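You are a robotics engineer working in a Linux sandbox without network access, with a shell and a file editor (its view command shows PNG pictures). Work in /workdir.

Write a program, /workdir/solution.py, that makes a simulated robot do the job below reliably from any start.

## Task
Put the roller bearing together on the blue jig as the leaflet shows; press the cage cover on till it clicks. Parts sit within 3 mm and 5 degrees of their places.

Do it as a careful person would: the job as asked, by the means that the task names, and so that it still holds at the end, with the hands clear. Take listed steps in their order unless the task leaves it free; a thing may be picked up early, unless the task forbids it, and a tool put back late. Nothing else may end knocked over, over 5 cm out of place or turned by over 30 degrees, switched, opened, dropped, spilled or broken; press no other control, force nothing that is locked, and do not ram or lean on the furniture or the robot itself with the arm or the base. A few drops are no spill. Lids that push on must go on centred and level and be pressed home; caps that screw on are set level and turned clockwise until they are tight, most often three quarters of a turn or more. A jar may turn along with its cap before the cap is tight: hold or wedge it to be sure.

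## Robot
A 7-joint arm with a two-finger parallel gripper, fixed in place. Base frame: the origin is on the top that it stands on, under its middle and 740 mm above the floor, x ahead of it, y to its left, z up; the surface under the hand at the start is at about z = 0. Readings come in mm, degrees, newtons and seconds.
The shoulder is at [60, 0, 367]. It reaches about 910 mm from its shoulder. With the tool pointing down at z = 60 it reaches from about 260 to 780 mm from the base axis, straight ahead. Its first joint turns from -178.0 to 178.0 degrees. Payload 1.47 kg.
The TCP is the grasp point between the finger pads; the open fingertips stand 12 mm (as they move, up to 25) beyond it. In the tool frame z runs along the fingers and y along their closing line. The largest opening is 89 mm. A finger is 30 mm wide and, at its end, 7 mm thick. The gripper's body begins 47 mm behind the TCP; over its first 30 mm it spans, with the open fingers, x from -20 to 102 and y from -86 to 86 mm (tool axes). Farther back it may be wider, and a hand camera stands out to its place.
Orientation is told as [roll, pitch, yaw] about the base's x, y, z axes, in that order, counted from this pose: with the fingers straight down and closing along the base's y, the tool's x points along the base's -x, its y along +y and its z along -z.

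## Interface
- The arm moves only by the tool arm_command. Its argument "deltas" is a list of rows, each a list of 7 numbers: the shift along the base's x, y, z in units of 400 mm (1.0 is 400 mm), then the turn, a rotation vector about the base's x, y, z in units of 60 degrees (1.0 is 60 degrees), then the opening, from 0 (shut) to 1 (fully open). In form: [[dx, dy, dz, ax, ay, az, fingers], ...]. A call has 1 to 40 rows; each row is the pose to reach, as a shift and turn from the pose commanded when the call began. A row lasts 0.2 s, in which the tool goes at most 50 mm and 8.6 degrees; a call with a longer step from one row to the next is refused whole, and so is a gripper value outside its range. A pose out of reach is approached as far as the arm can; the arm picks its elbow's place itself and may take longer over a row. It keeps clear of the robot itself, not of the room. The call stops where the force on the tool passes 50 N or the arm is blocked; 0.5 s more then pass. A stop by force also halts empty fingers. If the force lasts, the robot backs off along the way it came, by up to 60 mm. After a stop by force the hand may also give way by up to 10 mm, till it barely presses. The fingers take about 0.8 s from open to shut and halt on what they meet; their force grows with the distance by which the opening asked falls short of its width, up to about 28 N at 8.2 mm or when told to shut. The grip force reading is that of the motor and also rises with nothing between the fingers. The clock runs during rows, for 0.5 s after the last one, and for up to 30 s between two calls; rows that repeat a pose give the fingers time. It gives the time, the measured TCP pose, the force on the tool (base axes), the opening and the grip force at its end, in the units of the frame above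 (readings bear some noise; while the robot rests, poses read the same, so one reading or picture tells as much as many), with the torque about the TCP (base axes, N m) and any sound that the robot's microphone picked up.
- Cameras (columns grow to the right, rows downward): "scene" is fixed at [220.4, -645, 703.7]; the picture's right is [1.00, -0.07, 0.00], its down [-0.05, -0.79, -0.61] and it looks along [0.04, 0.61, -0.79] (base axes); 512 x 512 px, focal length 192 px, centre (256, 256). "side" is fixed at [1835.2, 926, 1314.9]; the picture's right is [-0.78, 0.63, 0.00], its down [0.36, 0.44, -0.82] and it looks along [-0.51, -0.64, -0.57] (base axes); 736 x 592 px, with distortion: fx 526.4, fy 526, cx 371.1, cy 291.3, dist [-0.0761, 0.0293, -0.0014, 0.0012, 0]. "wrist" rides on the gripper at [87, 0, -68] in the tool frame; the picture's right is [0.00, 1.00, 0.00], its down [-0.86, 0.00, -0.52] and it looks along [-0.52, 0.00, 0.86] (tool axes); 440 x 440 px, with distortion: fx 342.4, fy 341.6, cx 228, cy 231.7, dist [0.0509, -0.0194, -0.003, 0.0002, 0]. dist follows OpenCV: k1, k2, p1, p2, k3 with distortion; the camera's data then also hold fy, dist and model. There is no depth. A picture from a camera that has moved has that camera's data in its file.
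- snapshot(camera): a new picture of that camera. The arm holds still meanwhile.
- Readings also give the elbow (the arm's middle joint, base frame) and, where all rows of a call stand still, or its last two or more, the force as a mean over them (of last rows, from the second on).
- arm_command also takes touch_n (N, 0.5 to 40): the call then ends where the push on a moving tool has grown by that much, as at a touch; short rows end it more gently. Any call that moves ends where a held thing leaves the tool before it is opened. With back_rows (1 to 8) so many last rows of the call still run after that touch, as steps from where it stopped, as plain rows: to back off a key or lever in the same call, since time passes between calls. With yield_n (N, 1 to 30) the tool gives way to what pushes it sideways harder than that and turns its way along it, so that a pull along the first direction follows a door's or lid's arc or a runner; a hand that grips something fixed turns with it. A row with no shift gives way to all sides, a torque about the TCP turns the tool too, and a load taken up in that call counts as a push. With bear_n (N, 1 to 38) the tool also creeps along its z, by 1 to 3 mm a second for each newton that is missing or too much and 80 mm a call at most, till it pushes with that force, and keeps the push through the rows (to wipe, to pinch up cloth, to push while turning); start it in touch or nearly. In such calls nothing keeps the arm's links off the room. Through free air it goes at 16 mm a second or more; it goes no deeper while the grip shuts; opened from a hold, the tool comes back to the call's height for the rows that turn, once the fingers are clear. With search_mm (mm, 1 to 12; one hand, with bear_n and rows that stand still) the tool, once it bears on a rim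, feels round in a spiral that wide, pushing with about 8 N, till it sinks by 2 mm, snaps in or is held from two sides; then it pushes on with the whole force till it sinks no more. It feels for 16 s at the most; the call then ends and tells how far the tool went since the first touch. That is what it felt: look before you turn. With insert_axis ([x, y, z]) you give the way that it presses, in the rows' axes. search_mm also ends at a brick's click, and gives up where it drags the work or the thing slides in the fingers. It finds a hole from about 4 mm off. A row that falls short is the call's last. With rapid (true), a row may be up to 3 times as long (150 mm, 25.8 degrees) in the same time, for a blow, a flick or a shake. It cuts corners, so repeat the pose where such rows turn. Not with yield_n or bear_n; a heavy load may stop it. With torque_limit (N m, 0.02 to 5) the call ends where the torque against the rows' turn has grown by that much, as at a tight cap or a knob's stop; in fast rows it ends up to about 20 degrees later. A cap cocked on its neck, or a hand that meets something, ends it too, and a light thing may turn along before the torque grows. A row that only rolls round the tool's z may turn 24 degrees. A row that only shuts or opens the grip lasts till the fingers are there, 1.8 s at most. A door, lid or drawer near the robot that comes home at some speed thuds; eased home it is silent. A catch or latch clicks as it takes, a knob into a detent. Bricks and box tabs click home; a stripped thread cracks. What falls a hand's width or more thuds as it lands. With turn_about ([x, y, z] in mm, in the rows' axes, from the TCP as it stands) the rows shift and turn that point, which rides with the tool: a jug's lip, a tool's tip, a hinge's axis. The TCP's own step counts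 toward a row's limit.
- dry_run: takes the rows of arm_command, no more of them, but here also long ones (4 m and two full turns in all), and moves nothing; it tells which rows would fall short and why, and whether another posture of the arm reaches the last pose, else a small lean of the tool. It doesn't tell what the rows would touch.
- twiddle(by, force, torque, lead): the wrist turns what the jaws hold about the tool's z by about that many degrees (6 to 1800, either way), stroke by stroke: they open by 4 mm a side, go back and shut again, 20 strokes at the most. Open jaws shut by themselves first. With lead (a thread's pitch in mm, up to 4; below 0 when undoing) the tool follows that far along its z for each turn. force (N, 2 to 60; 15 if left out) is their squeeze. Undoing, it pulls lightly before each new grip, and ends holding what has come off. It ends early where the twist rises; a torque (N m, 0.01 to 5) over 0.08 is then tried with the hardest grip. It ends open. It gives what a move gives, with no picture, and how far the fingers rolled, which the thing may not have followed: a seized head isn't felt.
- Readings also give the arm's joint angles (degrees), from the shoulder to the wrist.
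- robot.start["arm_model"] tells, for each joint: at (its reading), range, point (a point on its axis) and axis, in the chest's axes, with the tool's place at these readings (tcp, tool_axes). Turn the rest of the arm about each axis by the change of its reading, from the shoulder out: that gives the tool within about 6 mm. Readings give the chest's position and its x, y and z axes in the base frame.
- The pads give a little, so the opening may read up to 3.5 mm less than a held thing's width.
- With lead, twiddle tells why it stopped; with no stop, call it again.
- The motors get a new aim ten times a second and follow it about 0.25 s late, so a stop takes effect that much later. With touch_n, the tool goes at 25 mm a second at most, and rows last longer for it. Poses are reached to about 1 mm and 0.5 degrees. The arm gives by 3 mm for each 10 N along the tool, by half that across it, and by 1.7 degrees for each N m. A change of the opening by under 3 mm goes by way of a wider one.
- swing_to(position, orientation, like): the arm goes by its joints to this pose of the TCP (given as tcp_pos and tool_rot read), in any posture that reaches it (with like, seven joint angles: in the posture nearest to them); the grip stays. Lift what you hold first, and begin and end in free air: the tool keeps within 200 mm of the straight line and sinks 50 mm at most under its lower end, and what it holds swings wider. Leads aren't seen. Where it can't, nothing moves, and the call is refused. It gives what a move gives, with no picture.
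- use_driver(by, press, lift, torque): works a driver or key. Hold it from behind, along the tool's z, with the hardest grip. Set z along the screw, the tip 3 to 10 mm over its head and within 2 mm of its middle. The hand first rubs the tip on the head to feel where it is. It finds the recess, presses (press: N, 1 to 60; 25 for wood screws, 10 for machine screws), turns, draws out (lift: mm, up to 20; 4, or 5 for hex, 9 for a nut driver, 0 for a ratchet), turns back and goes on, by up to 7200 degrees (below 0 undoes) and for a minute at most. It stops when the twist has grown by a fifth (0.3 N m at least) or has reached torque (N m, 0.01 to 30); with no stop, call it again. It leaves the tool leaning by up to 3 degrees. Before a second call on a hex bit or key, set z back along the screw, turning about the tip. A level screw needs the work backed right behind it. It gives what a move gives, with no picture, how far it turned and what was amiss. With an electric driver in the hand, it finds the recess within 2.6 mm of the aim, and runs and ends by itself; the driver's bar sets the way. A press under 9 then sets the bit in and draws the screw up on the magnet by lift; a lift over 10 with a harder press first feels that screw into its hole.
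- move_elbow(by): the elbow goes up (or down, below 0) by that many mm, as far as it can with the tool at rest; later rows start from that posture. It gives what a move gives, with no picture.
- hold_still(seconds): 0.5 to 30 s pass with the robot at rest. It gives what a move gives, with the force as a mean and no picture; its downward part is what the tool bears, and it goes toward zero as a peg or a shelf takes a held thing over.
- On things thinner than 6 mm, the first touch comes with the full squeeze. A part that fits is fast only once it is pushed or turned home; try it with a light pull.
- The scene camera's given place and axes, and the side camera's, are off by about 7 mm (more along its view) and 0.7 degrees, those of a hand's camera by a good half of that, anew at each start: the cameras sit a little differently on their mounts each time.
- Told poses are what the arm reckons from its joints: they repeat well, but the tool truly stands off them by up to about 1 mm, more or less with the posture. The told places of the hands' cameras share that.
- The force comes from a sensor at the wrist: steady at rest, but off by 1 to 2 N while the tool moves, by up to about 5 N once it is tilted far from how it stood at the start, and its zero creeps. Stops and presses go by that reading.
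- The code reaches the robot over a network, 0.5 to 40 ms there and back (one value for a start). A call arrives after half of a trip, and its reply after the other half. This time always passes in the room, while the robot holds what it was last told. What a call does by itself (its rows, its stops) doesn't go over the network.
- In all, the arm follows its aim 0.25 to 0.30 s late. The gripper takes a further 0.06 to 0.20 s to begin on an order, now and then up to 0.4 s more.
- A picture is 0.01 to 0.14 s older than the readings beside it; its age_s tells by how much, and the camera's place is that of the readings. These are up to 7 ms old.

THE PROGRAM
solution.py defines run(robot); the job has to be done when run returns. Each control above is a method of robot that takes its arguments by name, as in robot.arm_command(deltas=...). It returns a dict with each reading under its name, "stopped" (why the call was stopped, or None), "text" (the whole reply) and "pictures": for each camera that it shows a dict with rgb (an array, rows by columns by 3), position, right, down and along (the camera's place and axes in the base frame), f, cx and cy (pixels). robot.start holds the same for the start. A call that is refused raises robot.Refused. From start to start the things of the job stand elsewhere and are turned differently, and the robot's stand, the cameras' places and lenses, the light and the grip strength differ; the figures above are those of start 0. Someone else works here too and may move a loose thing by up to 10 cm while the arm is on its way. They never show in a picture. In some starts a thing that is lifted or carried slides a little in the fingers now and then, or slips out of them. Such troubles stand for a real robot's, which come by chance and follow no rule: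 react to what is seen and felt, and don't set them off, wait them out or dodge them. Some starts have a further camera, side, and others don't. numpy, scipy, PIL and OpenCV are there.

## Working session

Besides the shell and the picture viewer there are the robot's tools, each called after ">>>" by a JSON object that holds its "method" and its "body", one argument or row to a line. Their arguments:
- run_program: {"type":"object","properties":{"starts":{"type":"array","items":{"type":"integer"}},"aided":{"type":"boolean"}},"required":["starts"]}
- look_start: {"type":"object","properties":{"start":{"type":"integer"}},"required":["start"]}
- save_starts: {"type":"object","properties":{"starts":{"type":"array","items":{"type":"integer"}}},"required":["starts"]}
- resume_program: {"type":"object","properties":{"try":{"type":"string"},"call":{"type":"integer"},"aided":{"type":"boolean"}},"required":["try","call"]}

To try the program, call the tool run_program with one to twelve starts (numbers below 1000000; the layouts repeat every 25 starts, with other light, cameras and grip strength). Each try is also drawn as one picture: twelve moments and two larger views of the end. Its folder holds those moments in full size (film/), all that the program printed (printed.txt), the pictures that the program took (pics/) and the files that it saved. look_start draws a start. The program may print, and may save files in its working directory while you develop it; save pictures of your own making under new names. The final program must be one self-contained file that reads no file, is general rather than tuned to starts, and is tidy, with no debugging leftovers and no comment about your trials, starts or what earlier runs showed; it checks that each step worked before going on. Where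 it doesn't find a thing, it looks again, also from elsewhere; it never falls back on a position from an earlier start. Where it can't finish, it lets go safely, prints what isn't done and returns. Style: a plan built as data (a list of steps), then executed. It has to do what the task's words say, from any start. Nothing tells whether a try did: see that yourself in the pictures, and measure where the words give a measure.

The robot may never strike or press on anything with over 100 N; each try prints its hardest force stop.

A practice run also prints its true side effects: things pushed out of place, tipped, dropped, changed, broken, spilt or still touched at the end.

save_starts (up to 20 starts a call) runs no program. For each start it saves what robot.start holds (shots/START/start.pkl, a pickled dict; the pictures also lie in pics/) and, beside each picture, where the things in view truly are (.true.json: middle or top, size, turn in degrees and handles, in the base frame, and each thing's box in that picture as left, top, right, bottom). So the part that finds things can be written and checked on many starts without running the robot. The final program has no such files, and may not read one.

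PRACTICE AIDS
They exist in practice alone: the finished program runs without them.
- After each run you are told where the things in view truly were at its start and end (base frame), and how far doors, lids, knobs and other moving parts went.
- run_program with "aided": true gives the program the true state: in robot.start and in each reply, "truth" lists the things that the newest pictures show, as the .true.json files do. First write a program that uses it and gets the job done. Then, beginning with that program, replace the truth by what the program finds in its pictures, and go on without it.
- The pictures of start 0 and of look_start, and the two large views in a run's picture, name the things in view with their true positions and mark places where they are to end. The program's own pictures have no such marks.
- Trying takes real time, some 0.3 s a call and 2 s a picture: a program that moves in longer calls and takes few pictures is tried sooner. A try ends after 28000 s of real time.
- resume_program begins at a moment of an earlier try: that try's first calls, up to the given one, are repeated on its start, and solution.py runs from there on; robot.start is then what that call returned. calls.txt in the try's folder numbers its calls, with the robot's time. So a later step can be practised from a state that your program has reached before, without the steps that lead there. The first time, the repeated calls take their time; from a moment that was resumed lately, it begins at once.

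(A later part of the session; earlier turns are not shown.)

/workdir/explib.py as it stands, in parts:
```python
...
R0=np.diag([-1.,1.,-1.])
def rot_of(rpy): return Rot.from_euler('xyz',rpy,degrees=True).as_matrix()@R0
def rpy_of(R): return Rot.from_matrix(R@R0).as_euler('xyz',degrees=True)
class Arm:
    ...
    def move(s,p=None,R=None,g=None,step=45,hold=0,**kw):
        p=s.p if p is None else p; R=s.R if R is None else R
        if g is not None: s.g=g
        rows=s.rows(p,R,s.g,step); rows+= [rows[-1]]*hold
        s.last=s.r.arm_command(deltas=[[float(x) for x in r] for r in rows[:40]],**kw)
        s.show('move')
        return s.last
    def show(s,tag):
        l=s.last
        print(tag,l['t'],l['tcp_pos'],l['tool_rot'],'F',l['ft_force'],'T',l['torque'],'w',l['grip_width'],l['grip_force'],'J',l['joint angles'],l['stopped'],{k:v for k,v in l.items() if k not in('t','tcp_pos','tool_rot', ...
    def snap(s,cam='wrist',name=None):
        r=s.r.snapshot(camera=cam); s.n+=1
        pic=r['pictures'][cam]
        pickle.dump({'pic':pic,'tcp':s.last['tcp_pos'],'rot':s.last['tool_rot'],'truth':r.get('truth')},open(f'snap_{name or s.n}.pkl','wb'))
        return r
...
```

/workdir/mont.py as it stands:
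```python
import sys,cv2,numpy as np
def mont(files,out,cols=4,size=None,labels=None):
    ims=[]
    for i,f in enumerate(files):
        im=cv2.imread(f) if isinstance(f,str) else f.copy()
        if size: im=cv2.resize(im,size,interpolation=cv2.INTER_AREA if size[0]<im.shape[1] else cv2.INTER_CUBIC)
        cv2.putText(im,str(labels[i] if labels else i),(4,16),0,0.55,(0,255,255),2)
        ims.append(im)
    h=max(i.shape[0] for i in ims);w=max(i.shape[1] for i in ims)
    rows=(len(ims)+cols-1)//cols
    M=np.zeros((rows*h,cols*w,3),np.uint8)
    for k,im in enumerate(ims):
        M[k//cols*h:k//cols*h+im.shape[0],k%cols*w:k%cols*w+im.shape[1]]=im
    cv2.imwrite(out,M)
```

View /workdir/v/a.png

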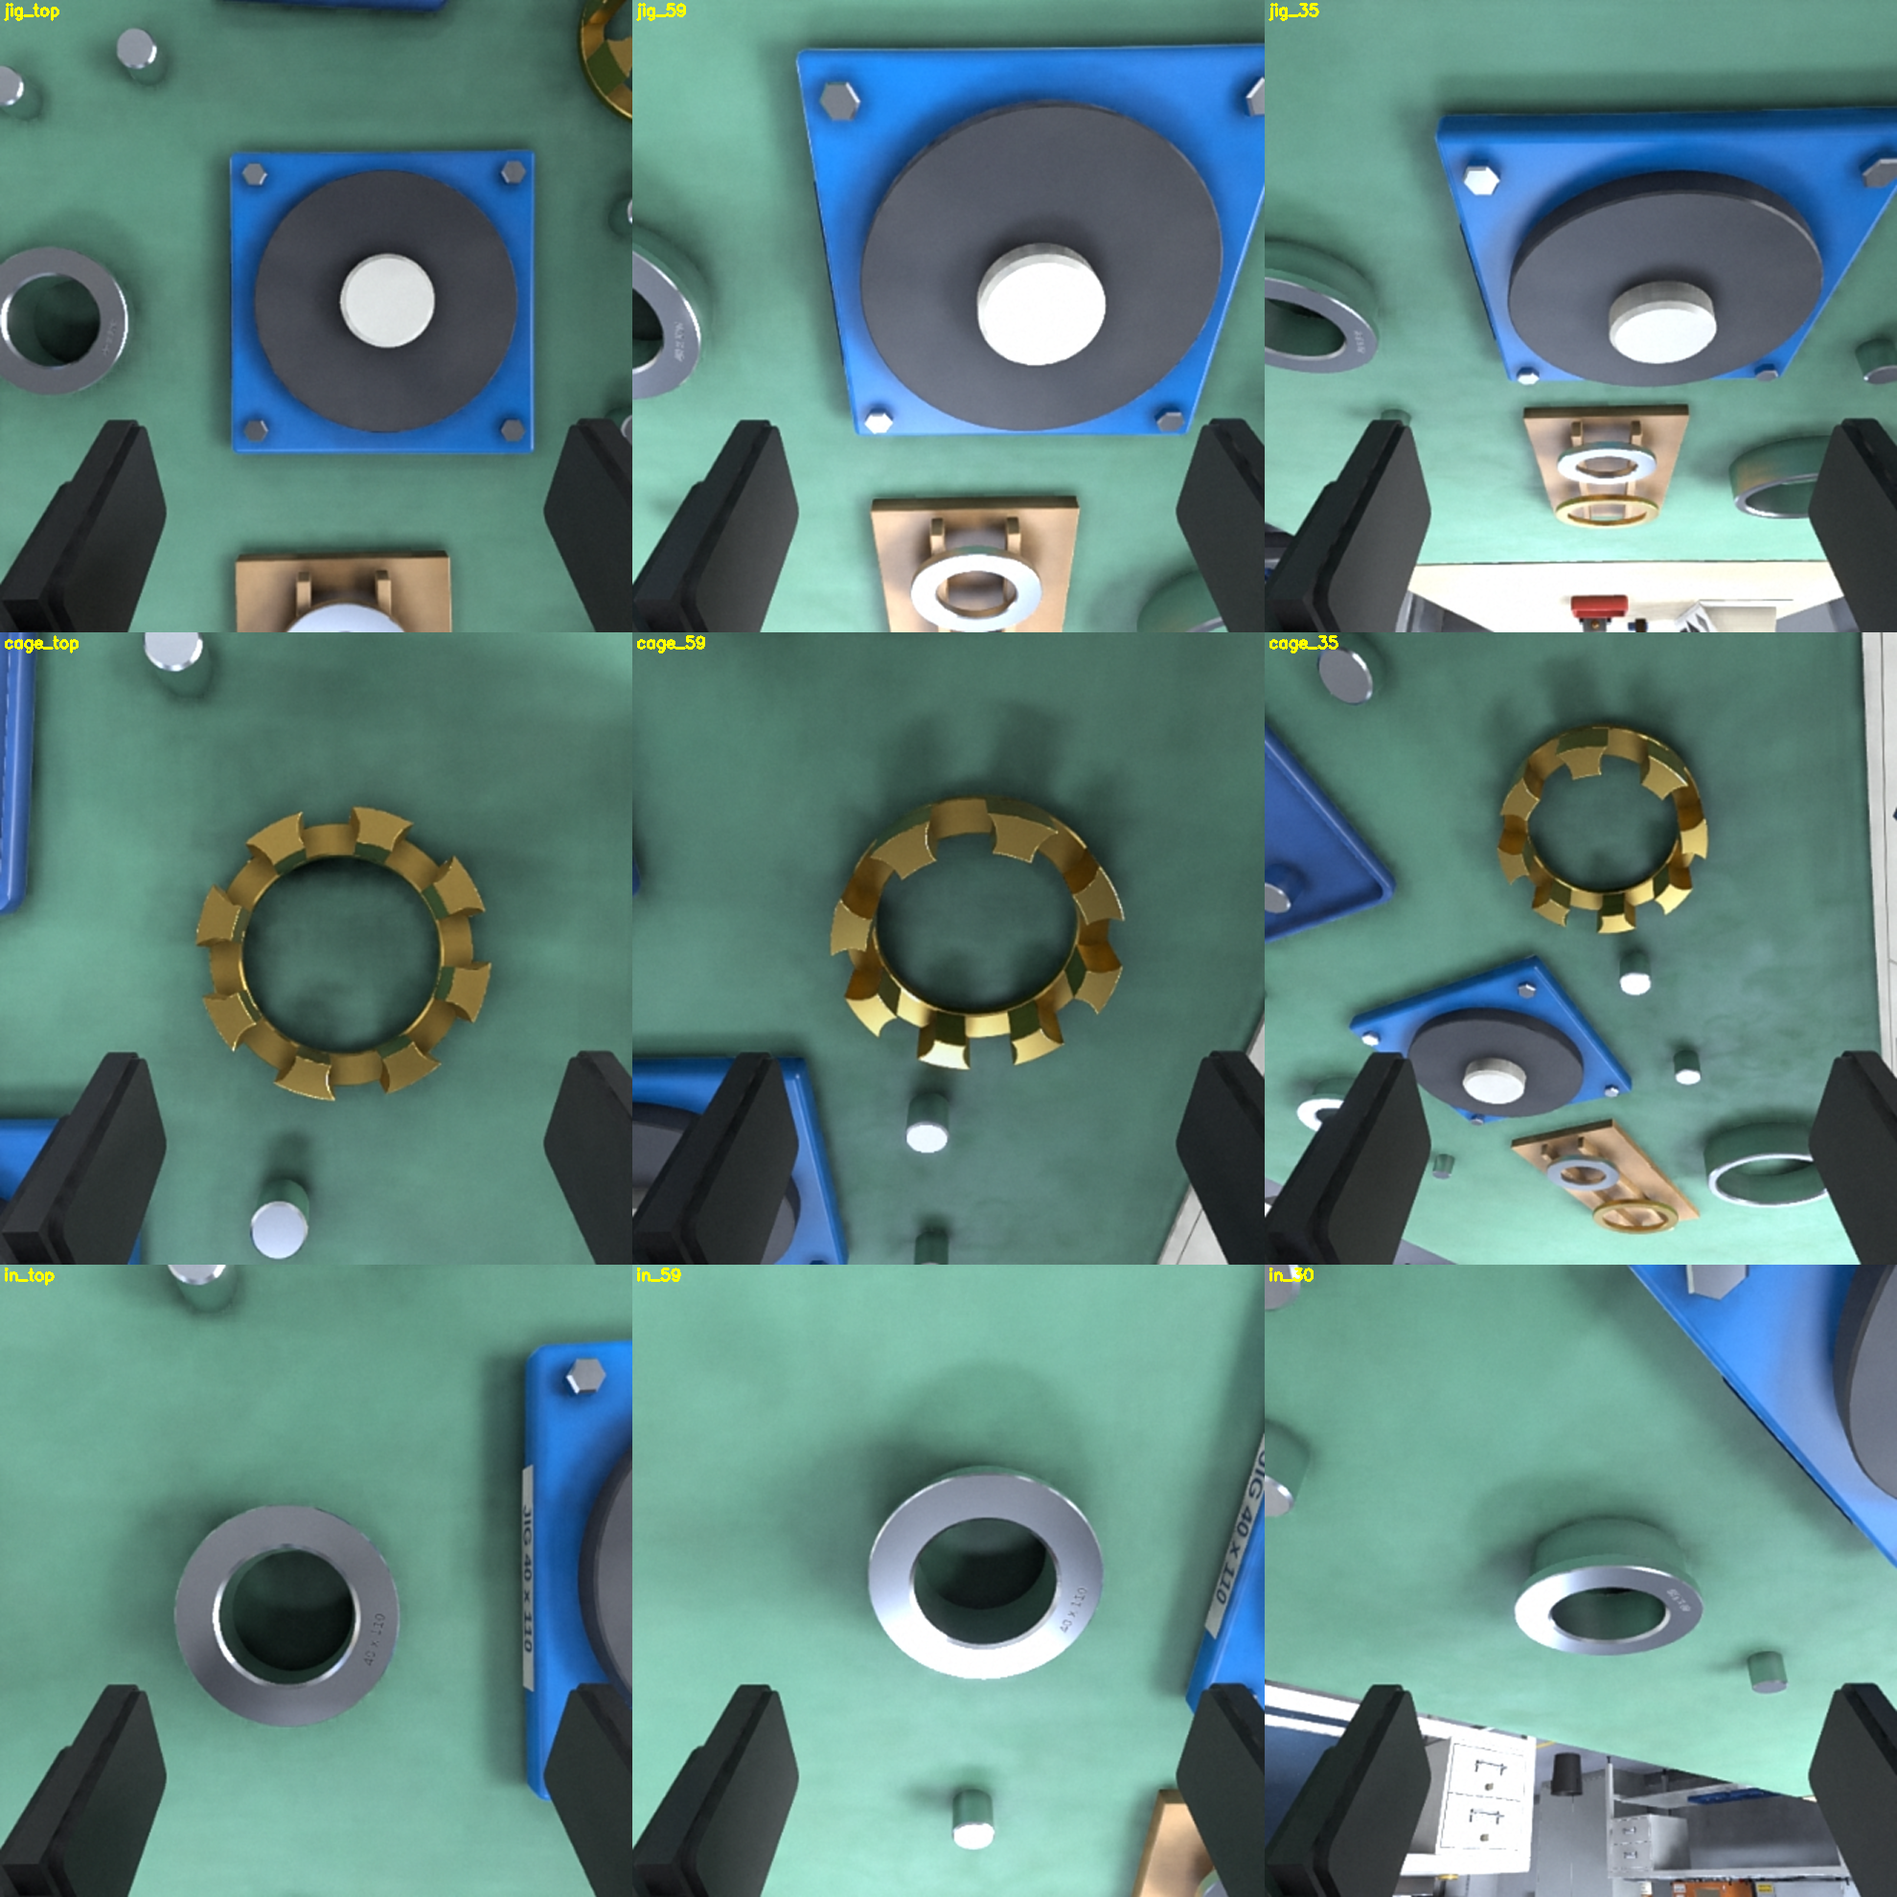

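View /workdir/v/b.png

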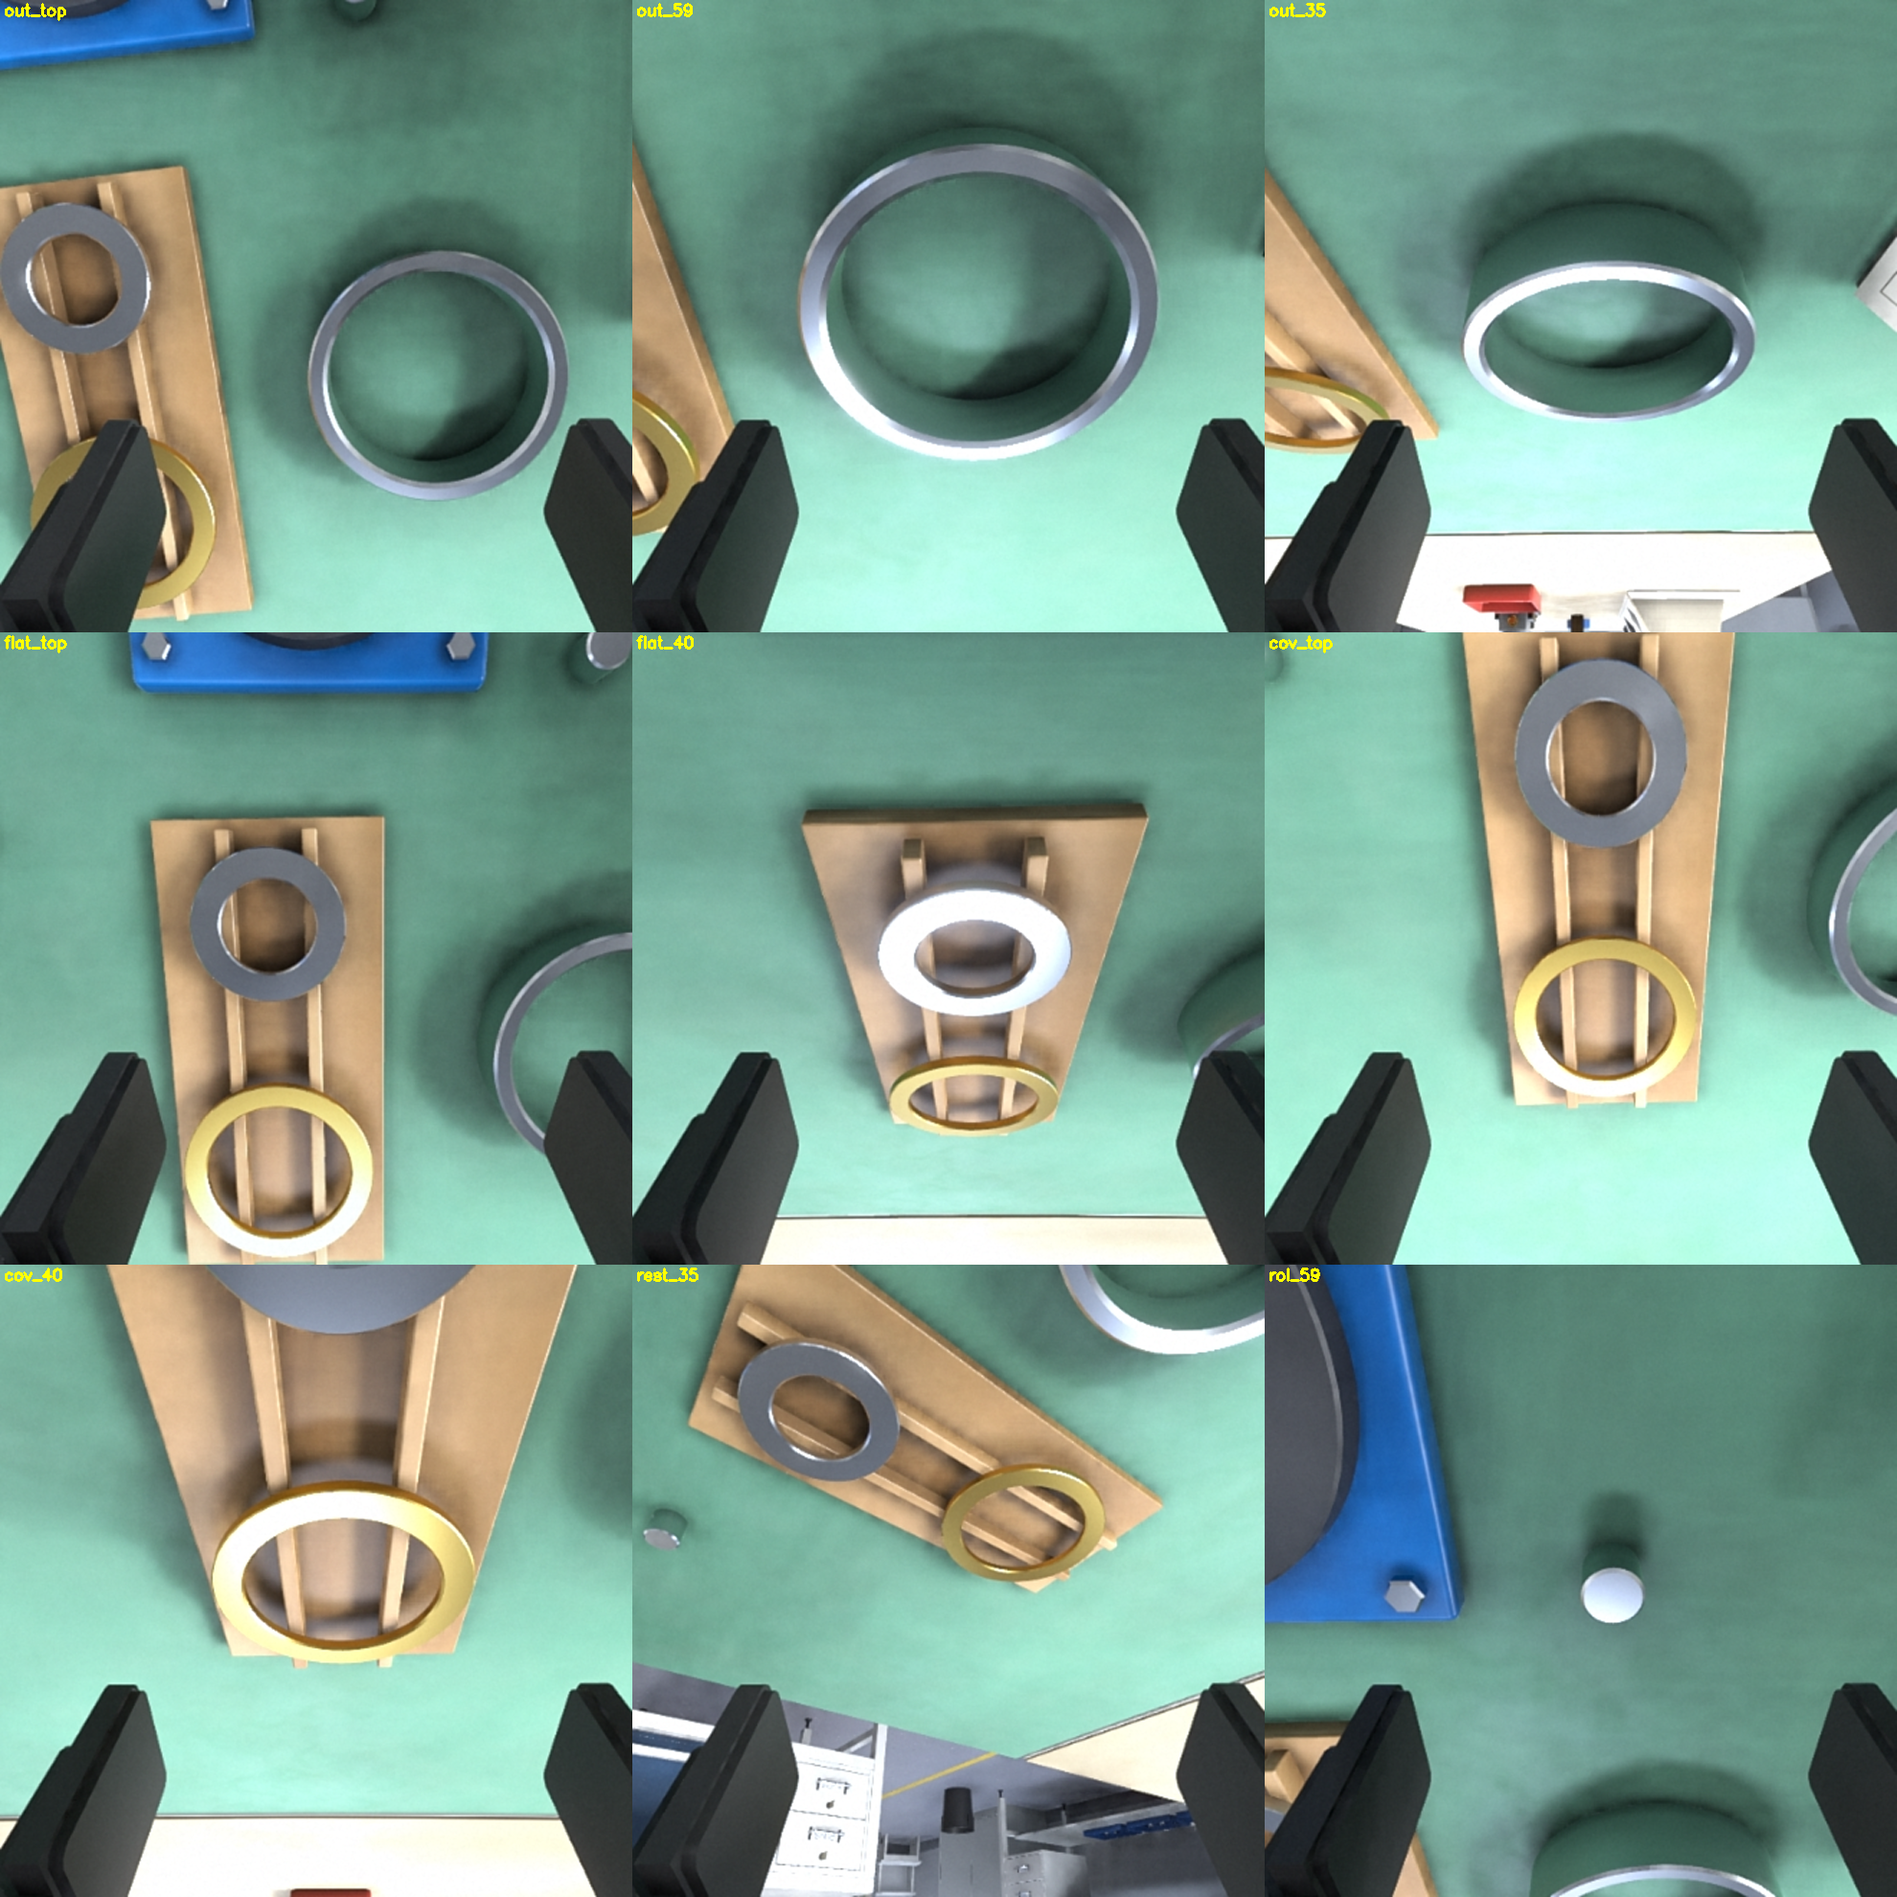

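```bash
cd /workdir; python3 -c "
import pickle,numpy as np
from scipy.spatial.transform import Rotation as Rot
np.set_printoptions(precision=2,suppress=True,linewidth=200)
for s in range(25):
    d=pickle.load(open(f'shots/{s}/start.pkl','rb')); m=d['arm_model']
    # bring to zero config
    P=np.array(m['point']);A=np.array(m['axis']);A/=np.linalg.norm(A,axis=1)[:,None];t=np.array(m['tcp']);T=np.array(m['tool_axes'])
    for i in range(7):
        R=Rot.from_rotvec(-A[i]*np.radians(m['at'][i])).as_matrix()
        P[i+1:]=(P[i+1:]-P[i])@R.T+P[i];A[i+1:]=A[i+1:]@R.T;t=R@(t-P[i])+P[i];T=T@R.T
    if s<2: print(P,A,t,T,m['range'])
    w=d['pictures']['wrist']
    R=Rot.from_euler('xyz',d['tool_rot'],degrees=True).as_matrix()@np.diag([-1,1,-1])
    print(s,P[0],t,R.T@(w['position']-d['tcp_pos']),R.T@w['along'],R.T@w['right'],w['f'],w['fy'],w['cx'],w['cy'],w['dist'],d['grip_width'])
"
```

```text
[[ 60.     0.     0.  ]
 [ 60.     0.     0.  ]
 [ 60.03   0.01 292.99]
 [112.52   0.04 292.98]
 [ 34.96  -0.01 635.47]
 [ 34.96  -0.01 635.47]
 [-40.98  -0.04 732.44]] [[ 0.  0.  1.]
 [ 0.  1.  0.]
 [ 0. -0.  1.]
 [ 0.  1.  0.]
 [ 0. -0.  1.]
 [-0.  1.  0.]
 [-0. -0.  1.]] [-40.95  -0.09 882.24] [[-1. -0. -0.]
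 [ 0. -1. -0.]
 [-0. -0.  1.]] [[-175.0, 175.0], [-116.0, 118.0], [-175.0, 175.0], [-3.0, 181.0], [-175.0, 175.0], [-95.0, 178.0], [-175.0, 175.0]]
0 [60.  0.  0.] [-40.95  -0.09 882.24] [ 85.7  -0.2 -68.1] [-0.52 -0.    0.86] [-0.  1.  0.] 342.4 341.6 228.0 231.7 [ 0.05 -0.02 -0.    0.    0.  ] 88.8
[[ 60.     0.     0.  ]
 [ 60.     0.     0.  ]
 [ 60.03  -0.01 292.96]
 [112.49   0.03 293.03]
 [ 34.96  -0.06 635.6 ]
 [ 34.96  -0.06 635.6 ]
 [-41.     0.   732.64]] [[ 0.  0.  1.]
 [-0.  1.  0.]
 [ 0.  0.  1.]
 [-0.  1. -0.]
 [-0. -0.  1.]
 [-0.  1. -0.]
 [ 0. -0.  1.]] [-40.98   0.02 882.44] [[-1. -0.  0.]
 [ 0. -1. -0.]
 [ 0. -0.  1.]] [[-175.0, 175.0], [-116.0, 118.0], [-175.0, 175.0], [-3.0, 181.0], [-175.0, 175.0], [-95.0, 178.0], [-175.0, 175.0]]
1 [60.  0.  0.] [-40.98   0.02 882.44] [ 85.8   -0.52 -68.2 ] [-0.52 -0.    0.86] [-0.  1.  0.] 342.4 341.6 228.0 231.7 [ 0.05 -0.02 -0.    0.    0.  ] 88.8
2 [60.  0.  0.] [-41.03   0.04 882.32] [ 87.1  -0.8 -68.2] [-0.52 -0.    0.86] [0. 1. 0.] 342.4 341.6 228.0 231.7 [ 0.05 -0.02 -0.    0.    0.  ] 88.7
3 [60.  0.  0.] [-41.02  -0.07 882.31] [ 87.4    0.25 -67.9 ] [-0.52  0.    0.86] [ 0.  1. -0.] 342.4 341.6 228.0 231.7 [ 0.05 -0.02 -0.    0.    0.  ] 88.8
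4 [60.  0.  0.] [-41.02   0.1  882.43] [ 86.8   0.4 -68. ] [-0.52  0.    0.86] [ 0.  1. -0.] 342.4 341.6 228.0 231.7 [ 0.05 -0.02 -0.    0.    0.  ] 88.8
5 [60.  0.  0.] [-40.83  -0.08 882.25] [ 86.1  -0.6 -68.1] [-0.52 -0.    0.86] [0. 1. 0.] 342.4 341.6 228.0 231.7 [ 0.05 -0.02 -0.    0.    0.  ] 88.8
6 [60.  0.  0.] [-41.01  -0.09 882.42] [ 87.32  -0.02 -68.05] [-0.52 -0.    0.86] [-0.  1. -0.] 342.4 341.6 228.0 231.7 [ 0.05 -0.02 -0.    0.    0.  ] 88.9
7 [60.  0.  0.] [-40.91  -0.09 882.3 ] [ 87.12   0.4  -68.25] [-0.52  0.    0.86] [-0.  1. -0.] 342.4 341.6 228.0 231.7 [ 0.05 -0.02 -0.    0.    0.  ] 89.0
8 [60.  0.  0.] [-40.95  -0.05 882.4 ] [ 86.3    0.55 -68.2 ] [-0.52 -0.    0.86] [-0.  1. -0.] 342.4 341.6 228.0 231.7 [ 0.05 -0.02 -0.    0.    0.  ] 88.9
9 [60.  0.  0.] [-40.84  -0.02 882.44] [ 87.     0.33 -68.4 ] [-0.52  0.    0.86] [-0.  1. -0.] 342.4 341.6 228.0 231.7 [ 0.05 -0.02 -0.    0.    0.  ] 88.9
10 [60.  0.  0.] [-41.08  -0.03 882.28] [ 87.18   0.52 -67.85] [-0.52 -0.    0.86] [0. 1. 0.] 342.4 341.6 228.0 231.7 [ 0.05 -0.02 -0.    0.    0.  ] 88.9
11 [60.  0.  0.] [-41.04  -0.1  882.41] [ 86.1    0.53 -68.1 ] [-0.52  0.    0.86] [-0.  1. -0.] 342.4 341.6 228.0 231.7 [ 0.05 -0.02 -0.    0.    0.  ] 88.8
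12 [60.  0.  0.] [-40.95   0.05 882.29] [ 87.5   -0.69 -68.  ] [-0.52 -0.    0.86] [-0.  1.  0.] 342.4 341.6 228.0 231.7 [ 0.05 -0.02 -0.    0.    0.  ] 88.9
13 [60.  0.  0.] [-40.93   0.04 882.35] [ 87.6  -0.1 -68. ] [-0.52  0.    0.86] [0. 1. 0.] 342.4 341.6 228.0 231.7 [ 0.05 -0.02 -0.    0.    0.  ] 89.0
14 [60.  0.  0.] [-41.07   0.06 882.45] [ 86.78   0.8  -68.25] [-0.52  0.    0.86] [0. 1. 0.] 342.4 341.6 228.0 231.7 [ 0.05 -0.02 -0.    0.    0.  ] 88.8
15 [60.  0.  0.] [-41.05  -0.19 882.39] [ 87.1   -0.62 -68.2 ] [-0.52  0.    0.85] [-0.  1. -0.] 342.4 341.6 228.0 231.7 [ 0.05 -0.02 -0.    0.    0.  ] 88.7
16 [60.  0.  0.] [-40.9    0.06 882.29] [ 85.7  -0.3 -68.1] [-0.52 -0.    0.86] [0. 1. 0.] 342.4 341.6 228.0 231.7 [ 0.05 -0.02 -0.    0.    0.  ] 88.8
17 [60.  0.  0.] [-40.88  -0.07 882.29] [ 85.68  -0.25 -68.35] [-0.52  0.    0.86] [ 0.  1. -0.] 342.4 341.6 228.0 231.7 [ 0.05 -0.02 -0.    0.    0.  ] 88.8
18 [60.  0.  0.] [-40.88  -0.02 882.41] [ 86.    0.9 -68.2] [-0.52 -0.    0.86] [-0.  1. -0.] 342.4 341.6 228.0 231.7 [ 0.05 -0.02 -0.    0.    0.  ] 88.8
19 [60.  0.  0.] [-40.99  -0.11 882.31] [ 87.6    0.08 -68.4 ] [-0.52  0.    0.86] [-0.  1. -0.] 342.4 341.6 228.0 231.7 [ 0.05 -0.02 -0.    0.    0.  ] 88.8
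20 [60.  0.  0.] [-40.97  -0.17 882.36] [ 86.97   0.55 -67.7 ] [-0.52  0.    0.86] [ 0.  1. -0.] 342.4 341.6 228.0 231.7 [ 0.05 -0.02 -0.    0.    0.  ] 88.7
21 [60.  0.  0.] [-41.19   0.02 882.36] [ 86.3    0.65 -68.2 ] [-0.52 -0.    0.86] [-0.  1.  0.] 342.4 341.6 228.0 231.7 [ 0.05 -0.02 -0.    0.    0.  ] 88.8
22 [60.  0.  0.] [-40.83  -0.12 882.44] [ 86.3  -0.5 -68.3] [-0.52 -0.    0.86] [0. 1. 0.] 342.4 341.6 228.0 231.7 [ 0.05 -0.02 -0.    0.    0.  ] 88.8
23 [60.  0.  0.] [-40.97  -0.1  882.33] [ 86.26   0.77 -68.  ] [-0.52 -0.    0.86] [-0.  1.  0.] 342.4 341.6 228.0 231.7 [ 0.05 -0.02 -0.    0.    0.  ] 88.8
24 [60.  0.  0.] [-40.67   0.16 882.42] [ 85.8  -0.4 -68.1] [-0.52 -0.    0.86] [0. 1. 0.] 342.4 341.6 228.0 231.7 [ 0.05 -0.02 -0.    0.    0.  ] 88.8
```

>>> {"method": "look_start", "body": {
  "start": 21
}}

```text
t: 0.0
tcp_pos: [457.9, 68.8, 281.7]
tool_rot: [0.0, 0.0, -0.1]
ft_force: [0.0, 0.0, 0.0]
torque: [0.0, 0.0, 0.0]
grip_width: 88.8
grip_force: 0.2
joint angles: [87.5, -32.2, -70.6, 133.0, -34.2, 63.5, -142.9]
elbow: [102.9, -143.0, 624.0]
chest position: [-0.1, 0.2, 367.1]
chest axes: [[1.0, -0.0004, 0.0], [0.0004, 1.0, 0.0], [0.0, 0.0, 1.0]]
pictures: runs/005_start21/pics/000_scene.png, runs/005_start21/pics/000_wrist.png, runs/005_start21/pics/000_side.png
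```

```bash
cd /workdir; python3 -c "
from mont import *
a=cv2.imread('runs/005_start21/pics/000_scene.png');b=cv2.imread('runs/005_start21/pics/000_side.png')
mont([a,b],'v/a.png',2)
"
```

```text
(no output)
```

View /workdir/v/a.png

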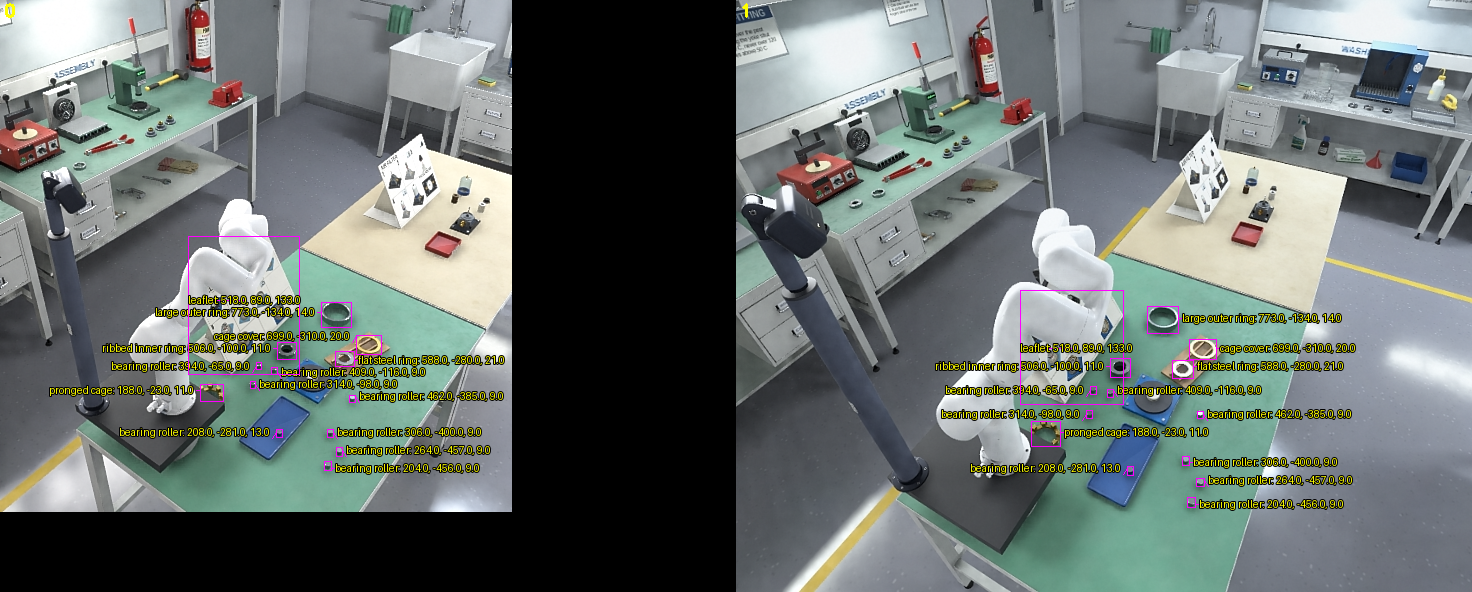

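```bash
cd /workdir; python3 -c "
import pickle,glob,json,numpy as np
from explib import *
np.set_printoptions(precision=4,suppress=True,linewidth=200)
for f in sorted(glob.glob('runs/004_start1/snap_*.pkl'))[:8]:
    d=pickle.load(open(f,'rb'));w=d['pic'];R=rot_of(d['rot'])
    print(R.T@(w['position']-d['tcp']),R.T@w['along'],R.T@w['right'],d['rot'],w['age_s'])
from collections import defaultdict
D=defaultdict(list)
for s in range(25):
    th=[]
    for c in ['side','scene','wrist']:
        for t in json.load(open(f'shots/{s}/pics/000_{c}.true.json'))['things']:
            if not any(u['name']==t['name'] and u['centre']==t['centre'] for u in th): th.append(t)
    for t in th: D[t['name']].append((int(np.hypot(t['centre'][0]-60,t['centre'][1])),s,int(np.degrees(np.arctan2(t['centre'][1],t['centre'][0]-60)))))
for k,v in D.items():
    v.sort(); print(k,'near',v[:6],'far',v[-9:],'az',min(x[2] for x in v),max(x[2] for x in v))
"
```

```text
[ 85.7485  -0.4124 -68.0958] [-0.5171 -0.0004  0.856 ] [-0.0012  1.     -0.0002] [-2.6, -13.7, -25.1] 0.032
[ 86.1372  -0.5184 -67.9989] [-0.5176 -0.0011  0.8556] [-0.0012  1.      0.0005] [-0.1, 0.2, -0.4] 0.045
[ 86.1036  -0.9128 -68.3236] [-0.5174 -0.0005  0.8558] [-0.001   1.     -0.0001] [0.6, 31.0, 0.7] 0.044
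[ 85.9288  -0.837  -68.1231] [-0.5174  0.0002  0.8557] [0.0004 1.     0.    ] [-0.3, -18.8, -0.1] 0.033
[ 85.6543  -0.7853 -68.1677] [-0.5171  0.0001  0.8559] [ 0.0001  1.     -0.    ] [-0.1, 7.3, -0.2] 0.038
[ 85.9736  -0.6197 -67.804 ] [-0.5181 -0.0008  0.8553] [0.0001 1.     0.0009] [0.0, -18.9, 0.1] 0.034
[ 86.2693  -0.9993 -68.314 ] [-0.518  -0.0002  0.8554] [-0.0013  1.     -0.0005] [0.0, 20.0, 0.1] 0.052
[ 85.3422  -0.138  -67.2611] [-0.5181 -0.0007  0.8553] [-0.0007  1.      0.0004] [0.3, -28.6, -45.3] 0.029
flat steel ring near [(256, 18, -5), (280, 20, -21), (287, 0, 11), (317, 9, 52), (351, 16, 71), (405, 24, -34)] far [(636, 22, 18), (649, 2, 20), (653, 4, 24), (653, 5, 27), (685, 7, -24), (691, 19, 26), (696, 11, 19), (697, 17, 21), (714, 23, 5)] az -69 71
pronged cage near [(130, 21, -10), (174, 8, 0), (179, 17, 0), (216, 13, 32), (230, 4, 34), (256, 15, 24)] far [(410, 10, 58), (411, 6, 62), (416, 2, 31), (436, 19, 38), (586, 20, 6), (620, 18, 9), (640, 0, 13), (752, 16, 68), (825, 9, 65)] az -35 68
ribbed inner ring near [(264, 24, -23), (318, 12, -87), (396, 15, 28), (401, 16, 51), (418, 0, -10), (454, 9, 80)] far [(558, 4, 34), (568, 3, 39), (583, 6, 48), (588, 22, 31), (589, 14, -17), (590, 2, 36), (597, 5, 39), (625, 23, 25), (659, 17, 5)] az -87 80
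large outer ring near [(368, 9, 24), (400, 16, 23), (436, 18, -49), (451, 20, -48), (463, 0, -37), (473, 23, 25)] far [(725, 21, -10), (746, 7, -3), (748, 17, 39), (753, 22, 39), (754, 3, 32), (763, 5, 46), (765, 2, 36), (779, 15, 37), (799, 12, -63)] az -63 53
bearing roller near [(111, 10, 41), (153, 5, -23), (195, 2, 27), (202, 7, -6), (205, 11, 1), (205, 11, 21)] far [(725, 20, 9), (727, 20, 21), (731, 18, 38), (737, 0, 40), (755, 16, 78), (762, 0, 21), (762, 18, 27), (778, 9, 87), (793, 0, 14)] az -72 92
cage cover near [(172, 0, 10), (187, 18, -29), (236, 9, 35), (259, 16, 58), (287, 20, -44), (511, 24, -28)] far [(751, 22, 18), (760, 4, 28), (761, 2, 23), (764, 5, 24), (768, 7, -18), (799, 23, 11), (802, 11, 22), (802, 19, 28), (811, 17, 20)] az -74 58
ring rest near [(212, 18, -16), (222, 0, 10), (268, 9, 43), (297, 16, 64), (464, 24, -30), (572, 3, 9)] far [(268, 9, 43), (297, 16, 64), (464, 24, -30), (572, 3, 9), (633, 13, 15), (669, 8, 19), (670, 1, -22), (700, 15, 15), (701, 22, 18)] az -30 64
shallow tray near [(201, 24, 49), (206, 12, -32), (214, 14, 0), (217, 10, -7), (281, 7, -44), (281, 13, -4)] far [(300, 4, 3), (321, 2, -10), (321, 15, -10), (355, 22, -8), (364, 23, -14), (393, 17, -6), (564, 20, 22), (568, 18, 24), (663, 0, 27)] az -61 55
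leaflet near [(403, 1, 13), (413, 8, 56), (414, 2, 56), (416, 22, 56), (418, 17, 57), (454, 13, 62)] far [(454, 19, 63), (466, 21, 10), (477, 15, 56), (497, 4, 61), (521, 11, 54), (589, 24, 26), (594, 12, -29), (621, 14, 9), (633, 18, -14)] az -29 63
```

```bash
cd /workdir; cat >> explib.py <<'E'
SH=np.array([60.,0.])
def Rz(a): return Rot.from_euler('z',a,degrees=True).as_matrix()
def Ry(a): return Rot.from_euler('y',a,degrees=True).as_matrix()
def az(p): return np.degrees(np.arctan2(p[1]-SH[1],p[0]-SH[0]))
def orient(p,lean,spin): return Rz(az(p))@Ry(-lean)@Rz(180+spin)@R0
def polar(a,r,z): return np.array([SH[0]+r*np.cos(np.radians(a)),r*np.sin(np.radians(a)),z])
def state(p,R):
    M=Rz(-az(p))@R; lean=np.degrees(np.arctan2(M[0,2],-M[2,2]))
    N=Ry(lean)@M@R0@Rz(-180); return np.array([az(p),np.hypot(*(p[:2]-SH)),p[2],lean,np.degrees(np.arctan2(N[1,0],N[0,0]))])
def travel(a,p,lean,spin,g=None,hold=0,show=True):
    if g is not None: a.g=g
    s0=state(a.p,a.R); p=np.array(p,float); s1=np.array([az(p),np.hypot(*(p[:2]-SH)),p[2],lean,spin])
    d=s1-s0
    n=int(max(1,np.ceil(np.linalg.norm([np.radians(d[0])*max(s0[1],s1[1]),d[1],d[2]])/44),np.ceil((abs(d[0]+d[4])+abs(d[3])+abs(d[0])*np.sin(np.radians(max(abs(s0[3]),abs(s1[3])))))/7.5)))
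    path=[s0+d*k/n for k in range(1,n+1)]+[s1]*hold
    while path:
        part,path=path[:18],path[18:]
        rows=[]
        for s in part:
            q=polar(*s[:3]);R=orient(q,s[3],s[4])
            rows.append([*map(float,(q-a.p)/400),*map(float,Rot.from_matrix(R@a.R.T).as_rotvec(degrees=True)/60),a.g])
        a.last=a.r.arm_command(deltas=rows)
    if show:a.show('trav')
E
cat explib.py > solution.py; cat >> solution.py <<'E'
def run(robot):
    a=Arm(robot)
    a.move([a.p[0],a.p[1],420])
    a.last=robot.move_elbow(by=300); a.show('elbow')
    p=polar(az(a.p),400,420)
    a.last=robot.swing_to(position=list(p),orientation=list(rpy_of(orient(p,5,0))),like=[az(p),-20,0,120,0,70,0]); a.show('swing')
    for k,z in enumerate(range(-105,106,30)):
        travel(a,polar(z,330,340),5,0); a.snap(name=f'n{k}')
    for k,z in enumerate(range(105,-106,-30)):
        travel(a,polar(z,600,350),31,0); a.snap(name=f'f{k}')
    travel(a,polar(0,400,340),0,0)
    travel(a,polar(0,400,340),0,160)
    travel(a,polar(0,400,340),0,-160)
    travel(a,polar(0,400,340),0,0)
    travel(a,polar(0,300,200),0,0)
    for azi in (0,41,90):
      for r in (110,140,170,200,230):
        for lean in (0,-15,-30,-45):
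            q=polar(azi,r,30);R=orient(q,lean,0)
            q1=polar(azi,300,100)
            rows=[[*map(float,(x-a.p)/400),*map(float,Rot.from_matrix(R@a.R.T).as_rotvec(degrees=True)/60),0.4] for x in (q1,q)]
            print(azi,r,lean,robot.dry_run(deltas=rows)['text'].replace('\n',' | ')[:250])
E
```

```text
(no output)
```

>>> {"method": "run_program", "body": {
  "starts": [10],
  "aided": true
}}

```text
start 10: the program ran to its end; ended at 70 s after 106 calls; force stops 0; side effects: none; picture: runs/006_start10/film.png
truly, at the start (base frame, mm): flat steel ring middle [528.0, 332.0, 21.0], turned 65.0 degrees; pronged cage middle [272.0, 352.0, 11.0], turned -11.0 degrees; ribbed inner ring middle [358.0, 434.0, 11.0], turned -153.0 degrees; large outer ring middle [476.0, 572.0, 14.0], turned 153.0 degrees; bearing roller middle [216.0, 140.0, 9.0], turned 175.0 degrees; bearing roller middle [448.0, 166.0, 9.0], turned -83.0 degrees; bearing roller middle [144.0, 74.0, 9.0], turned -42.0 degrees; bearing roller middle [307.0, -23.0, 13.0], turned 162.0 degrees; bearing roller middle [439.0, 117.0, 9.0], turned -107.0 degrees; bearing roller middle [453.0, 73.0, 9.0], turned -3.0 degrees; bearing roller middle [509.0, 185.0, 9.0], turned -144.0 degrees; cage cover middle [576.0, 436.0, 20.0], turned 65.0 degrees; shallow tray middle [276.0, -27.0, 6.0], turned 55.0 degrees
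truly, at the end (base frame, mm): flat steel ring middle [528.0, 332.0, 21.0], turned 65.0 degrees; pronged cage middle [272.0, 352.0, 11.0], turned -11.0 degrees; ribbed inner ring middle [358.0, 434.0, 11.0], turned -153.0 degrees; large outer ring middle [476.0, 572.0, 14.0], turned 153.0 degrees; bearing roller middle [216.0, 140.0, 9.0], turned 175.0 degrees; bearing roller middle [448.0, 166.0, 9.0], turned -83.0 degrees; bearing roller middle [144.0, 74.0, 9.0], turned -42.0 degrees; bearing roller middle [307.0, -23.0, 13.0], turned 162.0 degrees; bearing roller middle [439.0, 117.0, 9.0], turned -107.0 degrees; bearing roller middle [453.0, 73.0, 9.0], turned -3.0 degrees; bearing roller middle [509.0, 185.0, 9.0], turned -144.0 degrees; cage cover middle [576.0, 436.0, 20.0], turned 65.0 degrees; shallow tray middle [276.0, -27.0, 6.0], turned 55.0 degrees
arm would meet the robot's body; short by 104.0 mm and 0.0 degrees; no clear posture reaches the last pose from here)
90 140 -15 would fall short: row 2 (row 2: the arm would meet the robot's body; short by 104.0 mm and 0.0 degrees; no clear posture reaches the last pose from here)
90 140 -30 would fall short: row 2 (row 2: the arm would meet the robot's body; short by 106.0 mm and 0.0 degrees; no clear posture reaches the last pose from here)
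90 140 -45 would fall short: row 2 (row 2: the arm would meet the robot's body; short by 106.0 mm and 0.0 degrees; no clear posture reaches the last pose from here)
90 170 0 would fall short: row 2 (row 2: the arm would meet the robot's body; short by 74.0 mm and 0.0 degrees; no clear posture reaches the last pose from here)
90 170 -15 would fall short: row 2 (row 2: the arm would meet the robot's body; short by 71.0 mm and 0.0 degrees; no clear posture reaches the last pose from here)
90 170 -30 would fall short: row 2 (row 2: the arm would meet the robot's body; short by 72.0 mm and 0.0 degrees; no clear posture reaches the last pose from here)
90 170 -45 would fall short: row 2 (row 2: the arm would meet the robot's body; short by 77.0 mm and 0.0 degrees; no clear posture reaches the last pose from here; it does with the tool turned by [-30.0, 0.0, 0.0] degrees about the base axes)
90 200 0 would fall short: row 2 (row 2: the arm would meet the robot's body; short by 45.0 mm and 0.0 degrees; no clear posture reaches the last pose from here)
90 200 -15 would fall short: row 2 (row 2: the arm would meet the robot's body; short by 36.0 mm and 0.0 degrees; no clear posture reaches the last pose from here; it does with the tool turned by [-30.0, 0.0, 0.0] degrees about the base axes)
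90 200 -30 would fall short: row 2 (row 2: the arm would meet the robot's body; short by 28.0 mm and 0.0 degrees; no clear posture reaches the last pose from here; it does with the tool turned by [-15.0, 0.0, 0.0] degrees about the base axes)
90 200 -45 would fall short: row 2 (row 2: the arm would meet the robot's body; short by 11.0 mm and 0.0 degrees; another posture of the arm reaches the last pose)
90 230 0 would fall short: row 2 (row 2: the arm would meet the robot's body; short by 15.0 mm and 0.0 degrees; no clear posture reaches the last pose from here; it does with the tool turned by [-11.0, -11.0, 0.0] degrees about the base axes)
90 230 -15 every row is in reach
90 230 -30 every row is in reach
90 230 -45 every row is in reach
```

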